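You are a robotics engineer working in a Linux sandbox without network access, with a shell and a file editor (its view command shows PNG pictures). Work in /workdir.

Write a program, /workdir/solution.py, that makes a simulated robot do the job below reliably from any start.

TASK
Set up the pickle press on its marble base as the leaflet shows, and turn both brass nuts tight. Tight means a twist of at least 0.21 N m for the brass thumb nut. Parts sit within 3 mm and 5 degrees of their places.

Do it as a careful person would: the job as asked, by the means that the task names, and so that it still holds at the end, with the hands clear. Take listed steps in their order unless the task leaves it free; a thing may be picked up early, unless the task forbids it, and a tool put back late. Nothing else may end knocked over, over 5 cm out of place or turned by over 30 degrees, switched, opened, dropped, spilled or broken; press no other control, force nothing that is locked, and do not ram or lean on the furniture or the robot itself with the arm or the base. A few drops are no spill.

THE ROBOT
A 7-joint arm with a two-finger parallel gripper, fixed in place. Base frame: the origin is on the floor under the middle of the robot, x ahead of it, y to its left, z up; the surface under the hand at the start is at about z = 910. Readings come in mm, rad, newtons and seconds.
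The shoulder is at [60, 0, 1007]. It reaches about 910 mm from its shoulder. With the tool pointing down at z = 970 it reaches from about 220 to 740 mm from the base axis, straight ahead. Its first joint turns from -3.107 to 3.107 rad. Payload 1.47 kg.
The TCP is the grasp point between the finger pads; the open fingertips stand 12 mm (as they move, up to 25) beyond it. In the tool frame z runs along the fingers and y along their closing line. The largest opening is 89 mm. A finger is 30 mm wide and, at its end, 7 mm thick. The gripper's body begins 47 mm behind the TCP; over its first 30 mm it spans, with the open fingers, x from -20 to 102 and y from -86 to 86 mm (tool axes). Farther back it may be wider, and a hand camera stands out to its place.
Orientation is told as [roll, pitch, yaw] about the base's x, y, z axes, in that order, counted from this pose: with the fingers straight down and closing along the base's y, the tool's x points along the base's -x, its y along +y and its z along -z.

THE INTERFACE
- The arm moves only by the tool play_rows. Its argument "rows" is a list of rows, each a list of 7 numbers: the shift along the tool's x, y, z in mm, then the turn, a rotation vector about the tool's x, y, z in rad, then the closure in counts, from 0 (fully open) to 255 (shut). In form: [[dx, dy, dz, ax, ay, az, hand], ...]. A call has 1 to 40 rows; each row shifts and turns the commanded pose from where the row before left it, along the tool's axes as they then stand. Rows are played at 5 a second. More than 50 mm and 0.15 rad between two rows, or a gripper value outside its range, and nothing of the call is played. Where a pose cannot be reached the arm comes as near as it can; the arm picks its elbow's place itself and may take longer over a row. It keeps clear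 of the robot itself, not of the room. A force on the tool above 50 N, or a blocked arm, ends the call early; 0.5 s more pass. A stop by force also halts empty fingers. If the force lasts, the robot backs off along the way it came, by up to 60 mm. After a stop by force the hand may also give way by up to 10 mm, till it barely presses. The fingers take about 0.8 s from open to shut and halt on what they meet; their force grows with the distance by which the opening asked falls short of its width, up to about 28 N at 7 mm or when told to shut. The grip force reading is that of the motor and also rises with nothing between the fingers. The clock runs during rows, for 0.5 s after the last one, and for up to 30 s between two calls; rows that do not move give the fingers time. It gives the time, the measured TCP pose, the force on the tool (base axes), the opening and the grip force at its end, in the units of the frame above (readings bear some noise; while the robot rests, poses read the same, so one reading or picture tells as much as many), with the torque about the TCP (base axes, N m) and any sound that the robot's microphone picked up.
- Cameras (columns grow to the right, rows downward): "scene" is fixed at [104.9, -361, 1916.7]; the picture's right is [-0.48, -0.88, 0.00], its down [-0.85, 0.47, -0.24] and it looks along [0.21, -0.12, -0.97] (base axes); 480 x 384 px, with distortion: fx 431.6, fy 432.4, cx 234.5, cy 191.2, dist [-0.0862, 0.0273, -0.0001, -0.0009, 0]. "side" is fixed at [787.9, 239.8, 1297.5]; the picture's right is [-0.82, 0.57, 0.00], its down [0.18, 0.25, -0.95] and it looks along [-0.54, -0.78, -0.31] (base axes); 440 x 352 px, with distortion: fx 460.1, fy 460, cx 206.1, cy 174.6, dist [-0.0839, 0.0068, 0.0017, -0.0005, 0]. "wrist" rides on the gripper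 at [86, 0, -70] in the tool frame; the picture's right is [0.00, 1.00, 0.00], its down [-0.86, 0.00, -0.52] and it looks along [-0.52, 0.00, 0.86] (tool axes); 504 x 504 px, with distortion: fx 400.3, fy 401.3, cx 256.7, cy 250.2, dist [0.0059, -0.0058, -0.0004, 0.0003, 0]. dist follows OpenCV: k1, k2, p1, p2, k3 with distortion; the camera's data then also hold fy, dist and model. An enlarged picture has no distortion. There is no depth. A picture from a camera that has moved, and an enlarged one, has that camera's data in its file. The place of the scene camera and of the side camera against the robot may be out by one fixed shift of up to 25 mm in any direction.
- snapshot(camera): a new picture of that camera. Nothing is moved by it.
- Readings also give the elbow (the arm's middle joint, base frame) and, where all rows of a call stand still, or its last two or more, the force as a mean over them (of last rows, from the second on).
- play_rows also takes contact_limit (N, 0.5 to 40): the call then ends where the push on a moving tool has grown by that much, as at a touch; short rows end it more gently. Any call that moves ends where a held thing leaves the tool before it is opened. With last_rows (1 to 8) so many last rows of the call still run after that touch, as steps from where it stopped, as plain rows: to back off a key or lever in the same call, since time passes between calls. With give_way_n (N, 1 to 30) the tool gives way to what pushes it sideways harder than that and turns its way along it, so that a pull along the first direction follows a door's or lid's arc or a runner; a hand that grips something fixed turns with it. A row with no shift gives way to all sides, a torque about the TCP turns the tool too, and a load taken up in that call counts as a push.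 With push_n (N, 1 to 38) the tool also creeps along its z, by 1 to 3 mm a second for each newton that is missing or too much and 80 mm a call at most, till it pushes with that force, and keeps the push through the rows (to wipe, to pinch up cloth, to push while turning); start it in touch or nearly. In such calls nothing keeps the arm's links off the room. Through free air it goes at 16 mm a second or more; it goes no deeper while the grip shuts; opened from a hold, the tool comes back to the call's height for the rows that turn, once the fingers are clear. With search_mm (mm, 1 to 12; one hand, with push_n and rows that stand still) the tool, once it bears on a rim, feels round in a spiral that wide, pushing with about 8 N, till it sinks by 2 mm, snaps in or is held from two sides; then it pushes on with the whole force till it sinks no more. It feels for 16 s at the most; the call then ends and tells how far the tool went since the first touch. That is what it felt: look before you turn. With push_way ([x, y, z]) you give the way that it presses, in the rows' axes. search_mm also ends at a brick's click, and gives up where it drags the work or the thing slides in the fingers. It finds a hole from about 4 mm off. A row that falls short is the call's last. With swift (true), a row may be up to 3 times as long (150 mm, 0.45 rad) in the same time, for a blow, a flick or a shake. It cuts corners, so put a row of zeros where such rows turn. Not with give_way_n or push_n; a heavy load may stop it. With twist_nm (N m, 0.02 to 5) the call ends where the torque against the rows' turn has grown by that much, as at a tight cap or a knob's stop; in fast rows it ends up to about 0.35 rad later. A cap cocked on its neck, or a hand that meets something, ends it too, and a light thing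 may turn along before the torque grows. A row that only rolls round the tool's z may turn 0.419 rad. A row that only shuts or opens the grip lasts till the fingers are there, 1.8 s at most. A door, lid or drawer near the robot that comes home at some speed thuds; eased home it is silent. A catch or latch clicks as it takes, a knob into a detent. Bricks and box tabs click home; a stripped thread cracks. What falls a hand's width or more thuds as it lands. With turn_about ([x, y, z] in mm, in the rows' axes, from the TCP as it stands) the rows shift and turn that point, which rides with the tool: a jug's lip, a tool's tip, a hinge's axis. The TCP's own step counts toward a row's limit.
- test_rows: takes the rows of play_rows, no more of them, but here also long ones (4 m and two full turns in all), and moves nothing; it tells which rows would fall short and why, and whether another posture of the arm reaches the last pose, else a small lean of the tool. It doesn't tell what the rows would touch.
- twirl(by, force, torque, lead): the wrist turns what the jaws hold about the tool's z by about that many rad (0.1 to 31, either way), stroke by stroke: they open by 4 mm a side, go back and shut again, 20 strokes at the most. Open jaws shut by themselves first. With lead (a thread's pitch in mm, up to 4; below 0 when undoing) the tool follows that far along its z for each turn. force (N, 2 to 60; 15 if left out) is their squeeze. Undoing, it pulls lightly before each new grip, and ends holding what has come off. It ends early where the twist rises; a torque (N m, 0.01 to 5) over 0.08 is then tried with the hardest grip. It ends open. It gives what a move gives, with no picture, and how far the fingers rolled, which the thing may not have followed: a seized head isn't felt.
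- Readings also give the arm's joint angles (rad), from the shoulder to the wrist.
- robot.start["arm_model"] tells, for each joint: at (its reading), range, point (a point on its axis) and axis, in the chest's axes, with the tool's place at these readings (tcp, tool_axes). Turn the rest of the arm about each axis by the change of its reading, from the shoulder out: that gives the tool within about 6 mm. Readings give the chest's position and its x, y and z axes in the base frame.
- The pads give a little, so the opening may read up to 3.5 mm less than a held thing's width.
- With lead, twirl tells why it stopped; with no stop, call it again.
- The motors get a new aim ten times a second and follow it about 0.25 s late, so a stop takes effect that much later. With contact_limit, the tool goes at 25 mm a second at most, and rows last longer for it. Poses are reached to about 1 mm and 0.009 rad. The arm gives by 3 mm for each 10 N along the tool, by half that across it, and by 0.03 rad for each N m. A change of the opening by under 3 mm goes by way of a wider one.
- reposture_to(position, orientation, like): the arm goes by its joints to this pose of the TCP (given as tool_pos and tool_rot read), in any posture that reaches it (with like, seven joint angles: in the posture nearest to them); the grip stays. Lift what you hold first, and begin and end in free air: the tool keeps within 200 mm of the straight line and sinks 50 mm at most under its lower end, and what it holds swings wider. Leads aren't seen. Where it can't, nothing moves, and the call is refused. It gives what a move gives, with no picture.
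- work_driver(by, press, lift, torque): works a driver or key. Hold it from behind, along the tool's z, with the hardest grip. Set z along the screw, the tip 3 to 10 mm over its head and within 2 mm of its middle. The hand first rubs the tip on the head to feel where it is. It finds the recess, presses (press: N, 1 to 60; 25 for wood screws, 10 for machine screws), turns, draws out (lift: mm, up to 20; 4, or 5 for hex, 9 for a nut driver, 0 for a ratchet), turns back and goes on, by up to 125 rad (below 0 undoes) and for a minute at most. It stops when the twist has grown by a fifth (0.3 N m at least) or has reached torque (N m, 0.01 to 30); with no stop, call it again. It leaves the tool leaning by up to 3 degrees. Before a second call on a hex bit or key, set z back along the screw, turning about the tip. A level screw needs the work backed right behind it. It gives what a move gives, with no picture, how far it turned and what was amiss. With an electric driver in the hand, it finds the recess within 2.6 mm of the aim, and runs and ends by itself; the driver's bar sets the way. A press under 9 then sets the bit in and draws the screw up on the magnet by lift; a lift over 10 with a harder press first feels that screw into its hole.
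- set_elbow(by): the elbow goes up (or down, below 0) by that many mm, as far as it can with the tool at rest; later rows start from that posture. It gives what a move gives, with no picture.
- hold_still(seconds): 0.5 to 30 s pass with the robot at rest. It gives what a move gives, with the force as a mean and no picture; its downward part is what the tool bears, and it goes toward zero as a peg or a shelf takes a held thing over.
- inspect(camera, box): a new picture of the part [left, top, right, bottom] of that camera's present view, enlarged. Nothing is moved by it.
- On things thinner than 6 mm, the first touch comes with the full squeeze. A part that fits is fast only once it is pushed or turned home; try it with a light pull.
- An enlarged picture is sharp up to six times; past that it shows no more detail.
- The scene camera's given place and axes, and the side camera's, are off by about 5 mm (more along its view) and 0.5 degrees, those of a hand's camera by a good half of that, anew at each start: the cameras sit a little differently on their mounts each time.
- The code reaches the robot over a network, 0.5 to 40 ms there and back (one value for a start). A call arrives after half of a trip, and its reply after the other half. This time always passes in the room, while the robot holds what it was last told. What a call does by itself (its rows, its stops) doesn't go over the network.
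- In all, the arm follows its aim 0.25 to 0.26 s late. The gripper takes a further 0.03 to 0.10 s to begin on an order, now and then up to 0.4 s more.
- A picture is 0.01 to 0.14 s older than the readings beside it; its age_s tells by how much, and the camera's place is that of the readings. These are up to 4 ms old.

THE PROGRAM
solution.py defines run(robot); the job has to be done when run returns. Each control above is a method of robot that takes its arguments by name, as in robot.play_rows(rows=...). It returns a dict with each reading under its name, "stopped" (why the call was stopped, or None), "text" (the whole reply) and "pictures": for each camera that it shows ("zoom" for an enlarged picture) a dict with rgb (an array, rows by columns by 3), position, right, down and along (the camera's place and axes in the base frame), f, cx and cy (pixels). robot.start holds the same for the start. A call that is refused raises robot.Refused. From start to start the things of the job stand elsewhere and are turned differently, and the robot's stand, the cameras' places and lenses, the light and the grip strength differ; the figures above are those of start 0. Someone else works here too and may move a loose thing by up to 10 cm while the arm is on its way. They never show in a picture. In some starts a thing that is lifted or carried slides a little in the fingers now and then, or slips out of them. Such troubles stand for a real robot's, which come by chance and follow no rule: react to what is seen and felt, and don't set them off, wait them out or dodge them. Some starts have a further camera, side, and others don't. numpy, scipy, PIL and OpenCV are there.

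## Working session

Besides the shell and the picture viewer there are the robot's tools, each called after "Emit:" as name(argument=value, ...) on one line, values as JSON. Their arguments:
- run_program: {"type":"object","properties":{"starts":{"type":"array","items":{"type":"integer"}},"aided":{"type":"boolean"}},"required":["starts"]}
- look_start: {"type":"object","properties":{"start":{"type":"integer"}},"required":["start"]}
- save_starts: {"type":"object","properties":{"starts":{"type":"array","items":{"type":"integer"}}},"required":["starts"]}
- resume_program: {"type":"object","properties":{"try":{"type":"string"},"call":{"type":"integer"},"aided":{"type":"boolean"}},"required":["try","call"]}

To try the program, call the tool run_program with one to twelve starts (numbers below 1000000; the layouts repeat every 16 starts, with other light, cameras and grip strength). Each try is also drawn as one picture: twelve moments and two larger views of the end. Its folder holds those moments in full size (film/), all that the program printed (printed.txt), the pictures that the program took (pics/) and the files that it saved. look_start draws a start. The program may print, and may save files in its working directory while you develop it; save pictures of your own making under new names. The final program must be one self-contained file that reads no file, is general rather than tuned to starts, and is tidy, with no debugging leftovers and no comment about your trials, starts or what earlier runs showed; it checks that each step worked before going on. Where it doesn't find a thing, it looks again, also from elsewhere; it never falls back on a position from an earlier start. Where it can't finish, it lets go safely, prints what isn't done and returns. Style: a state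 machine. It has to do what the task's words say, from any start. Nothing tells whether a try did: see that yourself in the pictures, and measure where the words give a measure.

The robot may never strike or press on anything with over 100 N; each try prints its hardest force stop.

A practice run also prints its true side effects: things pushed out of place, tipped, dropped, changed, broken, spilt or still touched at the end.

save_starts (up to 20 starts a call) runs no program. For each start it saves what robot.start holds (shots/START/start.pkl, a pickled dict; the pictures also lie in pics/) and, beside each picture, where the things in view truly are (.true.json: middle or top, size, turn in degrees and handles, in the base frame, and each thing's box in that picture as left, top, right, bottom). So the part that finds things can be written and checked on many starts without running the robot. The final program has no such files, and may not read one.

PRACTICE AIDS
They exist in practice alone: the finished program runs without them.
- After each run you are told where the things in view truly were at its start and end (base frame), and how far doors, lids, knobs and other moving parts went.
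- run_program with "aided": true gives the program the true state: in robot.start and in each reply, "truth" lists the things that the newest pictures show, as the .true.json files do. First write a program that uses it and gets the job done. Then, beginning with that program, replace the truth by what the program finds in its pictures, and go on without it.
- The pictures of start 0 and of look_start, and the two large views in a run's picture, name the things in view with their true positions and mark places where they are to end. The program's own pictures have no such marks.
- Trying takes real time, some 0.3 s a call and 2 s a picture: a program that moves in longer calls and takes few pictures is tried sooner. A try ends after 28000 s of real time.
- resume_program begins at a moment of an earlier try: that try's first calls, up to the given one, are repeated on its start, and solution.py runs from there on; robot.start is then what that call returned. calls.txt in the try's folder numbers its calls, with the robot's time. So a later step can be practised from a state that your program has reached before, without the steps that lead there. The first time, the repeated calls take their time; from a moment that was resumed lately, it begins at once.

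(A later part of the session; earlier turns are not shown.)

```bash
cd /workdir && cat src/b_vision.py
```

```text
# ---------------------------------------------------------------- pictures

def sample(image, uv):
    uv = np.asarray(uv, np.float32).reshape(-1, uv.shape[-2], 2)
    return cv2.remap(image, uv, None, cv2.INTER_LINEAR, borderMode=cv2.BORDER_CONSTANT)


def log_colour(rgb):
    c = np.log(cv2.GaussianBlur(rgb.astype(np.float32), (0, 0), 0.9) + 6)
    return np.dstack([c[..., 0] - c[..., 1], c[..., 2] - c[..., 1], c[..., 1]])


def counter_colour(pictures):
    """A camera's colour of the speckled counter, against which all other colours are told."""
    speckled = []
    for picture in pictures:
        c = log_colour(picture['rgb'])
        detail = np.abs(c[..., 2] - cv2.GaussianBlur(c[..., 2], (0, 0), 3))
        busy = cv2.medianBlur(np.uint8(np.clip(detail * 600, 0, 255)), 21)
        speckled.append(c[(busy >= np.percentile(busy, 70)) & (c[..., 0] > 0.1) & (c[..., 2] > 3.3)])
    return np.median(np.vstack(speckled), 0)


class View:
    """A picture with its camera's geometry. mount is the camera's shift and turn from where it is said to be."""

    def __init__(self, picture, mount=np.zeros(6), counter=None, hand=None):
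        self.rgb, self.counter, self.hand = picture['rgb'], counter, hand
        told = np.eye(4)
        told[:3] = np.stack([picture[k] for k in ('right', 'down', 'along', 'position')], 1)
        camera = told @ frame(mount[:3], mount[3:])
        self.axes, self.eye = camera[:3, :3], camera[:3, 3]
        self.K = np.array([[picture['f'], 0, picture['cx']], [0, picture.get('fy', picture['f']), picture['cy']],
                           [0, 0, 1]], float)
        self.dist = np.array(picture.get('dist', np.zeros(5)), float)
        self.cache = {}

    def project(self, points):
        c = (points - self.eye) @ self.axes
        depth = np.maximum(c[..., 2], 1.)
        x, y = np.clip(c[..., 0] / depth, -1.2, 1.2), np.clip(c[..., 1] / depth, -1.2, 1.2)
        if self.dist.any():
            k1, k2, p1, p2, k3 = self.dist
            r = x * x + y * y
            gain = 1 + r * (k1 + r * (k2 + r * k3))
            x, y = x * gain + 2 * p1 * x * y + p2 * (r + 2 * x * x), y * gain + p1 * (r + 2 * y * y) + 2 * p2 * x * y
        return np.stack([x * self.K[0, 0] + self.K[0, 2], y * self.K[1, 1] + self.K[1, 2]], -1)

    def rays(self, uv):
        flat = cv2.undistortPoints(np.float64(uv).reshape(-1, 1, 2), self.K, self.dist).reshape(-1, 2)
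        return unit(np.c_[flat, np.ones(len(flat))] @ self.axes.T)

    def on_counter(self, uv):
        rays = self.rays(uv)
        return self.eye + rays * ((COUNTER - self.eye[2]) / rays[:, 2:])

    def pixel(self, point):
        """The size of a pixel at this point."""
        return max((point - self.eye) @ self.axes[:, 2], 30) / self.K[0, 0]

    def frames(self, points, border=3):
        uv = self.project(points)
        return ((uv > border) & (uv < np.array(self.rgb.shape[1::-1]) - 1 - border)).all(-1)

    def sees(self, points, own, others):
        """Which points lie in the picture and are hidden neither by their own part nor by others."""
        seen = self.frames(points)

        def hide(solids, T, starts, ways, steps, margin):
            local = apply(invert(T), starts[seen, None] + ways[seen, None] * steps[:, None])
            seen[seen] = ~np.any([(s.distance(local) < margin).any(1) for s in solids], 0)

        ways, steps = unit(self.eye - points), np.r_[1.5:30:1.5, 30:200:4]
        steps = steps[steps < np.linalg.norm(self.eye - points, axis=1).mean()]
        hide(*own, points, ways, steps, -0.4)
        for solids, T in others:
            hide(solids, T, points, ways, steps[1:], 0.8)
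        if self.hand:
            far = min(np.linalg.norm(self.eye - points, axis=1).min(), 150)
            hide(*self.hand, np.broadcast_to(self.eye, points.shape), -ways, np.arange(55, far, 3.), 1.)
            hide(*self.hand, points, ways, steps[1:20], 0.8)
        return seen

    def likeness(self, kind):
        """How well each pixel's colour fits the part, from 0 to 1."""
        if kind not in self.cache:
            mean, spread = np.float32(kind.colour)
            misfit = (((log_colour(self.rgb) - self.counter - mean) / spread) ** 2).sum(-1)
            self.cache[kind] = np.float32(1 / (1 + (misfit / 5) ** 3))
        return self.cache[kind]

    def edge_field(self, blur):
        """Each pixel's edge direction as a doubled angle, scaled by the squared contrast, and that contrast."""
        blur = 0.7 * 1.3 ** max(0, round(np.log(blur / 0.7) / np.log(1.3)))
        if blur not in self.cache:
            r, g, b = cv2.split(cv2.GaussianBlur(self.rgb.astype(np.float32), (0, 0), blur))
            level = cv2.GaussianBlur(r + g + b, (0, 0), 4 * blur + 4) / 3 + 15
            image = np.dstack([(r + g + b) / 3, 1.5 * (r - g), 1.5 * (b - g)])
            gy, gx = np.gradient(image, axis=(0, 1)) * (np.float32(2.5 * np.hypot(blur, 1)) / level[..., None])
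            self.cache[blur] = np.dstack([(gx * gx - gy * gy).sum(-1), (2 * gx * gy).sum(-1), (gx * gx + gy * gy).sum(-1)])
        return self.cache[blur]


class Outline:
    """The edges and the coloured skin that a part shows in one view, in the part's frame."""

    def __init__(self, kind, T, view, others, thin=1):
        self.kind, self.view = kind, view
        points, along = (a[::thin] for a in kind.edges(apply(invert(T), view.eye)))
        skin = kind.solids[0].surface(kind.step * 3)
        skin = skin[::max(1, len(skin) * thin // 400)]
        seen = view.sees(apply(T, np.vstack([points, skin])), (kind.solids, T), others)
        self.points, self.along = points[seen[:len(points)]], along[seen[:len(points)]]
        self.skin = skin[seen[len(points):]]
        self.pixel = view.pixel(apply(T, UP * kind.height / 2))

    def placed(self, T):
        """The edge points, the directions across the edges, and those directions in the picture as doubled angles."""
        points = apply(T, self.points)
        across = unit(np.cross(points - self.view.eye, self.along @ T[:3, :3].T))
        t = unit(self.view.project(points + self.along @ T[:3, :3].T * 0.2) - self.view.project(points))
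        return points, across, np.c_[t[:, 1] ** 2 - t[:, 0] ** 2, -2 * t[:, 0] * t[:, 1]]

    def colour(self, T, shifts):
        if not len(self.skin):
            return np.zeros(len(shifts))
        return sample(self.view.likeness(self.kind), self.view.project(apply(T, self.skin) + shifts[:, None])).mean(1)

    def rough_scores(self, T, shifts, blur):
        """How well the part fits the picture at each of these shifts."""
        points, _, angle = self.placed(T)
        f = sample(self.view.edge_field(blur / self.pixel), self.view.project(points + shifts[:, None]))
        return ((f[..., :2] * angle).sum(-1) / (f[..., 2] + 0.01)).mean(1) + 0.5 * self.colour(T, shifts)

    def nearest_edges(self, T, window):
        """For each edge point: how far across lies the picture's edge, and how clear it is (0 to 1)."""
        points, across, angle = self.placed(T)
        window = max(window, 1.5 * self.pixel)
        offsets = np.linspace(-1.5 * window, 1.5 * window, 31)
        f = sample(self.view.edge_field(max(window / 6, 0.1) / self.pixel),
                   self.view.project(points[:, None] + across[:, None] * offsets[:, None]))
        strength = np.sqrt(np.maximum((f[..., :2] * angle[:, None]).sum(-1), 0))
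        left, middle, right = strength[:, :-2], strength[:, 1:-1], strength[:, 2:]
        worth = (middle >= np.maximum(left, right)) * middle / (middle + 0.1) * np.exp(-0.5 * (offsets[1:-1] / window) ** 2)
        at = np.arange(len(points)), worth.argmax(1)
        shift = 0.5 * (left[at] - right[at]) / np.minimum(left[at] - 2 * middle[at] + right[at], -1e-6)
        found = offsets[1:-1][at[1]] + np.clip(shift, -1, 1) * (offsets[1] - offsets[0])
        return points, across, found, (worth[at] > 0) * middle[at] ** 2 / (middle[at] ** 2 + 0.05 ** 2)


@dataclass
class Fit:
    T: np.ndarray
    edges: float = 0.            # share of the part's visible edges that the pictures show
    colour: float = 0.           # share of its visible skin that has its colour

    @property
    def score(self):
        return self.edges + 0.5 * min(self.colour, 0.8)

    @property
    def good(self):
        return self.edges > 0.42 and self.colour > 0.2


def outlines(kind, T, views, others, thin=1):
    return [o for o in (Outline(kind, T, v, others, thin) for v in views) if len(o.points) * thin >= 24]


def refine(kind, T, views, others, slack, axes=np.eye(3), windows=(3, 2, 1.2, 0.7, 0.5)):
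    """Pulls a part's frame onto the pictures' edges. slack: how far it may shift and turn along these axes."""
    moved, shown = np.zeros(6), []
    for i, window in enumerate(windows):
        if i in (0, 2):
            shown = outlines(kind, T, views, others)
        if not shown:
            return Fit(T)
        middle = apply(T, UP * kind.height / 2)
        points, across, found, clear = map(np.concatenate, zip(*[o.nearest_edges(T, window) for o in shown]))
        noise = np.concatenate([np.full(len(o.points), np.hypot(0.15, 0.6 * o.pixel)) for o in shown])
        J = np.c_[across @ axes, np.cross(points - middle, across) @ axes]
        prior, step = 1 / np.square(slack), np.zeros(6)
        for _ in range(5):
            weight = 0.1 * clear / noise ** 2 / (1 + ((found - J @ step) / np.maximum(noise, window / 4)) ** 2)
            step = np.linalg.solve((J.T * weight) @ J + np.diag(prior), (J.T * weight) @ found - prior * moved)
        moved += step
        T = frame(middle + axes @ step[:3], axes @ step[3:]) @ frame(-middle) @ T
    hits = clear / (1 + ((found - J @ step) / (2.5 * noise)) ** 4)
    colour = np.average([o.colour(T, np.zeros((1, 3)))[0] for o in shown], weights=[len(o.points) for o in shown])
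    return Fit(T, hits.mean(), colour)


def search(kind, seeds, shifts, views, others, slack, axes=np.eye(3), keep=3):
    """Tries each seed frame at each shift, and refines the most promising ones."""
    tried = []
    for T in seeds:
        shown = outlines(kind, T, views, others, thin=2)
        if shown:
            scores = np.average([o.rough_scores(T, shifts, 0.45 * kind.step) for o in shown], 0,
                                [len(o.points) for o in shown])
            tried.append((scores.max(), frame(shifts[scores.argmax()]) @ T))
    tried.sort(key=lambda t: -t[0])
    fits = [refine(kind, T, views, others, slack, axes) for _, T in tried[:keep]]
    return max(fits, key=lambda f: f.score, default=Fit(seeds[0]))


def stances(kind, spot, yaw, support, fallen):
    """Frames in which a part may rest on a surface at this spot: as it should, or as it may have fallen."""
    if not fallen:
        turns = [(yaw + d, 0, 0) for d in ([0] if kind.round else rad([-4, -2, 0, 2, 4]))]
    elif kind.round:
        leans = (12, 25, 90) if kind.height > 0.5 * kind.radius else (12, 25)
        turns = [(0, np.pi, 0)] + [(a, rad(b), 0) for a in rad(np.arange(0, 360, 30)) for b in leans]
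    else:
        turns = [(yaw + rad(a), rad(b), rad(c)) for a in (-4, 0, 4) for b in (-12, -6, 0, 6, 12) for c in (0, 90)]
    frames = []
    for turn in turns:
        T = frame(turn=Rotation.from_euler('ZYX', turn).as_rotvec())
        middle, lowest = apply(T, UP * kind.height / 2), apply(T, kind.surface(6))[:, 2].min()
        frames.append(frame([spot[0] - middle[0], spot[1] - middle[1], support - lowest]) @ T)
    return frames


def candidates(kind, views, middle, count):
    """Spots around middle where the pictures show a patch of the part's colour and size: (spot, yaw, support)."""
    cell, body = 3., kind.solids[0]
    xs = np.arange(-560, 561, cell)
    cells = grid(middle[0] + xs, middle[1] + xs, [0.]).reshape(len(xs), len(xs), 3)
    near = np.arange(-int(kind.radius / cell) - 5, int(kind.radius / cell) + 6) * cell
    top = body.surface(6)[:, 2].max()
    yaws, supports = [0.] if kind.round else rad(np.arange(0, 180, 6)), COUNTER + np.array([0, 12, 22])
    best = np.full(cells.shape[:2], -1.)
    which = np.zeros(cells.shape[:2] + (2,))
    for support in supports:
        points = cells + UP * (support + top - 3)
        shown = [v.frames(points) for v in views]
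        likeness = sum(sample(v.likeness(kind), v.project(points)) for v in views) / (np.sum(shown, 0) + 0.3)
        for yaw in yaws:
            local = apply(frame(turn=UP * -yaw), grid(near, near, [0.])).reshape(len(near), len(near), 3)
            d = np.hypot(*local.T[:2]) - body.outer if kind.round else body.distance(local + UP * top / 2)
            inside, around = d < -1, (d > 4) & (d < 14)
            response = cv2.filter2D(np.float32(likeness), -1, inside / inside.sum() - 0.8 * around / around.sum())
            which[response > best] = yaw, support
            best = np.maximum(best, response)
    peaks = np.argwhere((best == ndimage.maximum_filter(best, 11)) & (best > 0.06))
    peaks = sorted(map(tuple, peaks), key=lambda at: -best[at])[:count]
    return [(cells[at][:2], *which[at]) for at in peaks]


def clearest(views, point, count):
    """The views that show a point largest."""
    showing = [v for v in views if v.sees(point[None], ([], np.eye(4)), [])[0] and v.frames(point, 25)]
    return sorted(showing, key=lambda v: np.linalg.norm(v.eye - point))[:count]


def find(kind, views, middle, others, taken=()):
    """The best fit of a part anywhere in these views, away from the spots that are taken."""
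    spots = [c for c in candidates(kind, views, middle, 5) if all(np.linalg.norm(c[0] - t[:2]) > 20 for t in taken)]
    shifts = grid(span(-9, 9, 0.75 * kind.step), span(-9, 9, 0.75 * kind.step), [-6., 0., 6.])
    best = Fit(np.eye(4))
    for fallen in (False, True):
        for spot, yaw, support in spots[:3 if fallen else 5]:
            near = clearest(views, np.r_[spot, support + kind.height / 2], 3)
            slack = [10, 10, 8] + ([0.3] * 3 if fallen else [0.03, 0.03, 0.1])
            fit = search(kind, stances(kind, spot, yaw, support, fallen), shifts, near, others, slack)
            if fit.good and fit.score > best.score + 0.03 * fallen:
                best = fit
            if best.edges > 0.8:
                return best
        if kind is BASE:
            break
    return best


# ---------------------------------------------------------------- the camera's mount and the room

def match_pictures(pictures):
    """Pairs of pixels that show the same speck in two pictures: (first, second, its pixels, the other's)."""
    sift = cv2.SIFT_create(contrastThreshold=0.008)
    found = [sift.detectAndCompute(cv2.cvtColor(p['rgb'], cv2.COLOR_RGB2GRAY), None) for p in pictures]
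    pixels = [np.array([k.pt for k in keys]) - 0.25 for keys, _ in found]
    matches = []
    for i in range(len(pictures)):
        for j in range(i):
            pairs = np.array([(a.queryIdx, a.trainIdx) for a, b in cv2.BFMatcher().knnMatch(found[i][1], found[j][1], 2)
                              if a.distance < 0.8 * b.distance])
            if len(pairs) >= 10:
                matches.append((i, j, pixels[i][pairs[:, 0]], pixels[j][pairs[:, 1]]))
    return matches


def calibrate(pictures, matches):
    """The hand camera's true mount: the one with which the counter's specks lie still from picture to picture."""
    def apart(mount, pairs):
        views = [View(p, mount) for p in pictures]
        return [(views[i].on_counter(a) - views[j].on_counter(b))[:, :2] for i, j, a, b in pairs]

    mount = np.zeros(6)
    for limit in (14, 4, 1.5):
        kept = []
        for (i, j, a, b), gap in zip(matches, apart(mount, matches)):
            flat = np.linalg.norm(gap, axis=1) < limit
            if flat.sum() >= 25:
                kept.append((i, j, *(c[flat][::1 + flat.sum() // 200] for c in (a, b))))
        if len(kept) < 4:
            raise Trouble('the counter shows too little to check the hand camera against')
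        mount = least_squares(lambda m: np.concatenate(apart(m, kept)).ravel(), mount, loss='soft_l1',
                              f_scale=limit / 4, x_scale=[1, 1, 1, .003, .003, .003]).x
    return mount


def triangulate(views, matches):
    cloud = []
    for i, j, first, second in matches:
        a, b, apart = views[i].rays(first), views[j].rays(second), views[j].eye - views[i].eye
        c = np.minimum((a * b).sum(1), 0.9999)
        s, t = (a @ apart - c * (b @ apart)) / (1 - c * c), (c * (a @ apart) - b @ apart) / (1 - c * c)
        p, q = views[i].eye + a * s[:, None], views[j].eye + b * t[:, None]
        sure = (np.linalg.norm(p - q, axis=1) < 2) & (c < np.cos(rad(8))) & (s > 100) & (t > 100)
        cloud.append((p + q)[sure] / 2)
    return np.vstack(cloud)


def steep_planes(cloud, clear):
    """Walls and the standing leaflet, as (normal, offset); the points in clear lie in front of them all."""
    cloud = cloud[cloud[:, 2] > COUNTER + 25]
    cloud = cloud[np.unique(np.round(cloud / 6), axis=0, return_index=True)[1]]
    planes, dice = [], np.random.default_rng(0)
    while len(cloud) >= 12 and len(planes) < 5:
        a, b, c = cloud[dice.integers(len(cloud), size=(3, 4000))]
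        normals = unit(np.cross(b - a, c - a))
        normals *= np.sign(((SHOULDER - a) * normals).sum(1))[:, None]
        offsets = (a * normals).sum(1)
        fit = (np.abs(normals[:, 2] - 0.25) < 0.35) & ((clear @ normals.T - offsets).min(0) > 20)
        on = (np.abs(cloud @ normals.T - offsets) < 3) & fit
        on = on[:, on.sum(0).argmax()]
        if on.sum() < 12:
            break
        middle = cloud[on].mean(0)
        normal = np.linalg.svd(cloud[on] - middle, full_matrices=False)[2][2]
        if abs(normal[2]) < 0.1:
            normal = np.r_[np.linalg.svd((cloud[on] - middle)[:, :2], full_matrices=False)[2][1], 0]
        normal *= np.sign((SHOULDER - middle) @ normal)
        planes.append((normal, middle @ normal))
        cloud = cloud[((cloud - middle) @ normal > 12) & ~on]
    return planes
```

```bash
cd /workdir && cat src/c_motion.py src/d_grasp.py
```

```text
# ---------------------------------------------------------------- poses, reach and free space

CAMERA = np.array([86., 0., -70.])
CAMERA_AXES = np.array([[0., 1., 0.], [-0.856, 0., -0.517], [-0.517, 0., 0.856]]).T
EASY_REACH, FULL_REACH = 641., 647.


def bearing(p):
    return np.arctan2(p[..., 1], p[..., 0] - SHOULDER[0])


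def to_frames(poses):
    poses = np.asarray(poses, float)
    T = np.zeros(poses.shape[:-1] + (4, 4))
    T[..., :3, :3] = Rotation.from_euler('xyz', poses[..., 3:]).as_matrix() @ TOOL_DOWN
    T[..., :3, 3], T[..., 3, 3] = poses[..., :3], 1
    return T


def to_pose(T, near_yaw=None):
    """The pose of a hand frame, with the yaw inside the wrist's range or nearest to near_yaw."""
    pose = np.r_[T[:3, 3], Rotation.from_matrix(T[:3, :3] @ TOOL_DOWN).as_euler('xyz')]
    near_yaw = bearing(pose) + np.pi if near_yaw is None else near_yaw
    pose[5] = near_yaw + (pose[5] - near_yaw + np.pi) % (2 * np.pi) - np.pi
    return pose


def raised(pose, by):
    return pose + [0, 0, by, 0, 0, 0]


def stretch(poses):
    """The distance from the shoulder to the arm's wrist centre."""
    T = to_frames(poses)
    z = T[..., :3, 2]
    wrist = T[..., :3, 3] - 246.8 * z - SHOULDER
    return np.linalg.norm(wrist - 76 * unit(wrist - z * (wrist * z).sum(-1, keepdims=True)), axis=-1)


def reachable(poses, reach=EASY_REACH):
    poses = np.asarray(poses)
    return ((stretch(poses) < reach) & (np.abs(poses[..., 5] - bearing(poses) - np.pi) < rad(168))
            & (np.hypot(poses[..., 0], poses[..., 1]) > 260))


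def line(start, end, step):
    """Poses from start to end; a turn counts as the way that a point 100 mm out goes."""
    length = np.linalg.norm((end - start) * [1, 1, 1, 100, 100, 100])
    return np.linspace(start, end, int(np.ceil(length / step)) + 1)


@lru_cache(maxsize=None)
def hand_points(opening):
    solids = hand_solids(opening)
    return np.vstack([s.surface(16) for s in solids[:6]] + [s.surface(6) for s in solids[6:]])


class Room:
    """The height of everything on the counter, from known parts and walls."""
    CELL, HALF = 2., 340

    def __init__(self, middle, planes, parts):
        self.corner = middle[:2] - self.CELL * self.HALF
        xs = np.arange(2 * self.HALF) * self.CELL
        x, y = np.meshgrid(self.corner[0] + xs, self.corner[1] + xs, indexing='ij')
        height = np.full(x.shape, COUNTER)
        for normal, offset in planes:
            height = np.maximum(height, np.minimum((offset - normal[0] * x - normal[1] * y) / max(normal[2], 1e-3), 2000))
        for part in parts:
            points = apply(part.T, part.kind.surface(2))
            np.maximum.at(height, self.cells(points), points[:, 2])
        self.maps = {0: np.float32(height)}

    def cells(self, points):
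        at = np.clip(((points[..., :2] - self.corner) / self.CELL + 0.5).astype(int), 0, 2 * self.HALF - 1)
        return at[..., 0], at[..., 1]

    def gaps(self, poses, body, margin):
        """How far a body (points in the tool frame) is above all that lies within margin of it, at each pose."""
        if margin not in self.maps:
            size = 2 * round(margin / self.CELL) + 1
            self.maps[margin] = cv2.dilate(self.maps[0], cv2.getStructuringElement(cv2.MORPH_ELLIPSE, (size, size)))
        T = to_frames(np.atleast_2d(poses))
        points = body @ T[:, :3, :3].transpose(0, 2, 1) + T[:, None, :3, 3]
        return (points[..., 2] - self.maps[margin][self.cells(points)]).min(1)

    def clearance(self, poses, body):
        """The widest of some margins with which the body is free at all of these poses; 0 if it is not free."""
        widest = 0
        for margin in (2, 6, 12):
            if self.gaps(poses, body, margin).min() < 0.5:
                break
            widest = margin
        return widest

    def lowest(self, poses, body, floor, margin=12, above=20):
        """The lowest height of the TCP at which the body may travel through each pose."""
        poses = np.atleast_2d(poses)
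        hanging = (to_frames(poses)[:, 2, :3] @ body.T).min(1)
        return np.maximum(poses[:, 2] + above - self.gaps(poses, body, margin), floor - hanging)

    def route(self, start, goal, body, floor):
        """The shortest free way by at most one waypoint, as legs of poses."""
        ring = [r * np.array([np.cos(a), np.sin(a)]) for r in np.arange(300, 661, 60)
                for a in (bearing(start) + bearing(goal)) / 2 + rad(np.arange(-40, 41, 8))]
        vias = [(start + goal) / 2] + [np.r_[SHOULDER[:2] + p, start[2], start[3:] + share * (goal - start)[3:]]
                                       for p in ring for share in (0, 0.5, 1)]
        scale = np.array([1, 1, 0, 100, 100, 100])
        lengths = [np.linalg.norm((v - start) * scale) + np.linalg.norm((goal - v) * scale) for v in vias]
        best, best_cost = None, np.inf
        for i in np.argsort(lengths, kind='stable'):
            if lengths[i] + 1 >= best_cost:
                break
            first = line(start, vias[i], 10)
            poses = np.vstack([first, line(vias[i], goal, 10)[1:]])
            way = np.r_[0, np.cumsum(np.linalg.norm(np.diff(poses, axis=0) * scale, axis=1))]
            need = self.lowest(poses, body, floor)
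            ends = np.minimum(way, way[-1] - way) < 22
            need[ends] = self.lowest(poses[ends], body, floor, margin=2)
            need[[0, -1]] = np.maximum(need[[0, -1]], [start[2], goal[2]])
            need = np.minimum(np.maximum.accumulate(need), np.maximum.accumulate(need[::-1])[::-1])
            poses[:, 2] = (need - np.abs(way[:, None] - way)).max(1)
            cost = lengths[i] + 3 * (poses[:, 2].max() - max(start[2], goal[2]))
            if cost < best_cost and (reachable(poses) | ends & (stretch(poses) < FULL_REACH + 1)).all():
                best, best_cost = [poses[:1], poses[:len(first)], poses[len(first) - 1:], goal[None]], cost
        if best is None:
            raise Trouble('no free way leads there')
        return best


# ---------------------------------------------------------------- the robot

class Lost(Trouble):
    """The held part has left the fingers."""


class Arm:
    """The robot's controls, in terms of poses."""

    def __init__(self, robot):
        self.robot, self.reading = robot, robot.start
        self.aim = self.pose
        self.closure, self.holding = 0, False
        self.mount, self.counter = np.zeros(6), None

    @property
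    def pose(self):
        pose = np.r_[self.reading['tool_pos'], self.reading['tool_rot']]
        joints = self.reading['joint angles']
        return to_pose(to_frames(pose), np.pi + joints[0] + joints[2] - joints[6])

    @property
    def T(self):
        return to_frames(self.pose)

    @property
    def opening(self):
        return float(np.clip(self.reading['width'], 0, FULL_OPENING))

    def call(self, control, **arguments):
        try:
            self.reading = getattr(self.robot, control)(**arguments)
        except self.robot.Refused as refusal:
            raise Trouble(f'the robot refused a move ({refusal})') from None
        stopped = self.reading['stopped'] or ''
        if self.holding and (self.opening < 1.5 or 'left the tool' in stopped):
            self.aim, self.holding = self.pose, False
            raise Lost('it slipped out of the fingers')
        return stopped

    def play(self, poses, **options):
        """Goes through the poses, a row each. Tells why the call was stopped, if it was."""
        for first in range(0, len(poses), 40):
            chunk = np.vstack([self.aim, poses[first:first + 40]])
            T = to_frames(chunk)
            rows = [[*map(float, s[:3, 3]), *map(float, Rotation.from_matrix(s[:3, :3]).as_rotvec()), self.closure]
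                    for s in invert(T[:-1]) @ T[1:]]
            stopped = self.call('play_rows', rows=rows, **options)
            self.aim = chunk[-1]
            if stopped or 'push_n' in options:
                self.aim = self.pose
                if "on the row's line" in stopped:
                    passed = np.linspace(chunk[:-1], chunk[1:], 12).reshape(-1, 6)
                    self.aim = passed[np.linalg.norm((passed - self.pose) * [1, 1, 1, 100, 100, 100], axis=1).argmin()]
                return stopped
            if np.linalg.norm((self.pose - self.aim) * [1, 1, 1, 200, 200, 200]) > 16:
                self.aim = self.pose
                raise Trouble('the arm fell short of a pose')
        return ''

    def follow(self, legs, step=35):
        """Goes along legs of poses through free air, pausing at the corners."""
        poses, last = [], self.aim
        for leg in legs:
            leg = np.vstack([last, leg])
            moves = np.diff(leg, axis=0)
            rows = np.maximum(np.linalg.norm(moves[:, :3], axis=1) / step, np.abs(moves[:, 3:]).sum(1) / 0.145)
            rows, last = np.r_[0, np.cumsum(rows + 1e-9)], leg[-1]
            if rows[-1] > 0.01:
                at = span(0, rows[-1], 1)[1:]
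                poses += [*np.stack([np.interp(at, rows, column) for column in leg.T], 1), last]
        if poses and self.play(np.array(poses)):
            raise Trouble('the hand met something on its way')

    def move(self, goal, step=15):
        self.follow([goal[None]], step)

    def settle(self, pose=None):
        """Brings the hand exactly to a pose nearby, and makes that the origin of later rows."""
        pose = self.aim if pose is None else pose
        turn = [float((a + np.pi) % (2 * np.pi) - np.pi) for a in pose[3:]]
        stopped = self.call('reposture_to', position=[float(c) for c in pose[:3]], orientation=turn,
                            like=[float(q) for q in self.reading['joint angles']])
        self.aim = self.pose if stopped else pose
        if stopped:
            raise Trouble('the hand met something on its way')

    def feel(self, goal, limit=3., step=4.):
        """Moves slowly towards goal. Tells whether a touch has stopped it."""
        return bool(self.play(np.vstack([line(self.aim, goal, step)[1:-1], goal]), contact_limit=limit))

    def set_opening(self, opening):
        self.closure, self.holding = round(255 * (1 - opening / FULL_OPENING)), False
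        self.play(np.array([self.aim] * 2))

    def force(self):
        self.call('hold_still', seconds=0.6)
        return np.array(self.reading['mean force'])

    def picture(self, points=None):
        """A picture from the hand's camera; with points, an enlarged one around them."""
        if points is None:
            return self.robot.snapshot(camera='wrist')['pictures']['wrist']
        told = dict(self.robot.start['pictures']['wrist'], position=apply(self.T, CAMERA),
                    **dict(zip(('right', 'down', 'along'), (self.T[:3, :3] @ CAMERA_AXES).T)))
        uv, size = View(told, self.mount).project(points), min(told['rgb'].shape[:2])
        low, high = np.clip(uv.min(0), 0, size), np.clip(uv.max(0), 0, size)
        side = max((high - low).max(), size / 5)
        if side > 0.85 * size:
            return self.picture()
        corner = np.clip((low + high - side) / 2, 0, size - side)
        return self.robot.inspect(camera='wrist', box=[int(c) for c in (*corner, *(corner + side))])['pictures']['zoom']

    def hand(self):
        return hand_solids(self.opening), self.T

    def look(self, points=None):
        return View(self.picture(points), self.mount, self.counter, self.hand())


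def viewpoint(target, yaw, lean, distance):
    """The pose from which the hand's camera looks at a target."""
    pose = np.array([0, 0, 0, 0, -lean, yaw])
    pose[:3] = target - apply(to_frames(pose), CAMERA + distance * CAMERA_AXES[:, 2])
    return pose


# ---------------------------------------------------------------- grasps

@dataclass(frozen=True)
class Grip:
    """How a kind of part is held. Heights are in the part's frame."""
    width: float                 # what the opening reads with the part between the pads
    opening: float               # the opening with which the fingers go around it
    middle: float                # height of the place that is pinched
    bottom: float                # the fingertips stay above this height
    leans: tuple                 # turns about the closing line, in degrees; they add reach
    rim: float = 0.              # radius of the rim, if that is what is pinched
    shift: float = 0.            # how far off its middle it is held, towards the camera


LEANS = (0, 8, -8, 15, -15, 22, -22)
GRIPS = {DISH: Grip(6, 15, 18, 11.5, LEANS[:5], rim=62.2),
         BASKET: Grip(5.6, 16, 58, 46.5, LEANS[:5], rim=44.2),
         PLATE: Grip(20, 38, 25, 12.5, LEANS),
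         BLOCK: Grip(41.2, 58, 20, 8, LEANS),
         BAR: Grip(32, 48, 9, 1, (0, 8, 15, 22), shift=12),
         NUT: Grip(29.6, 44, 10.5, 1.5, LEANS)}
PAD = 14.                        # half the width of a pad


@dataclass(eq=False)
class Part:
    kind: Kind
    seat: tuple = (0, 0, 0)      # its place, in the base's frame
    entry: float = 0.            # how far above that place it begins to be guided
    T: np.ndarray = None         # where it was last seen
    done: bool = False
    troubles: int = 0
    hint: np.ndarray = None      # where to look first while its frame is unknown
    blocked: list = field(default_factory=list)    # closing lines along which the fingers met something

    @property
    def middle(self):
        return apply(self.T, UP * self.kind.height / 2)


def about(point, turn):
    return frame(point, turn) @ frame(-np.asarray(point))


def holds(kind):
    """The hand's frames in the part's frame, but for turns about the part's axis, each with its cost."""
    grip = GRIPS[kind]
    for side in (1, -1) if grip.rim else (1,):
        for lean in rad(grip.leans):
            hand = to_frames([0, 0, 0, 0, -lean, 0])
            depth = (grip.middle - grip.bottom - PAD * abs(np.sin(lean))) / np.cos(lean)
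            hand[:3, 3] = [-grip.shift, side * grip.rim, grip.middle] + hand[:3, 2] * (depth - tip_length(grip.width))
            yield hand, 350 * abs(lean)


def spins(kind):
    return [frame(turn=UP * a) for a in rad(np.arange(0, 360, 15 if kind.round else 180))]


def held_points(kind, in_hand):
    return np.vstack([hand_points(GRIPS[kind].width), apply(in_hand, kind.surface(7))])


def backed(pose, by):
    """The pose drawn back along the fingers."""
    return pose - np.r_[to_frames(pose)[:3, 2] * by, 0, 0, 0]


def tightness(room, poses, opening):
    """The cost of having the hand at these poses, which grows as things come nearer."""
    return {0: np.inf, 2: 200, 6: 60, 12: 0}[room.clearance(poses, hand_points(opening))]


def placings(room, kind, hold, goal, entry):
    """The poses in which the hand can set a part down at a goal, each with its cost."""
    found = []
    for spin in spins(kind):
        pose = to_pose(goal @ spin @ hold)
        way = [pose, raised(pose, entry + 4)]
        if reachable(way, FULL_REACH).all():
            cost = tightness(room, way, GRIPS[kind].width + 10) + 4 * max(0, stretch(raised(pose, entry + 25)) - 630)
            if cost < np.inf:
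                found.append((pose, cost))
    return found
```

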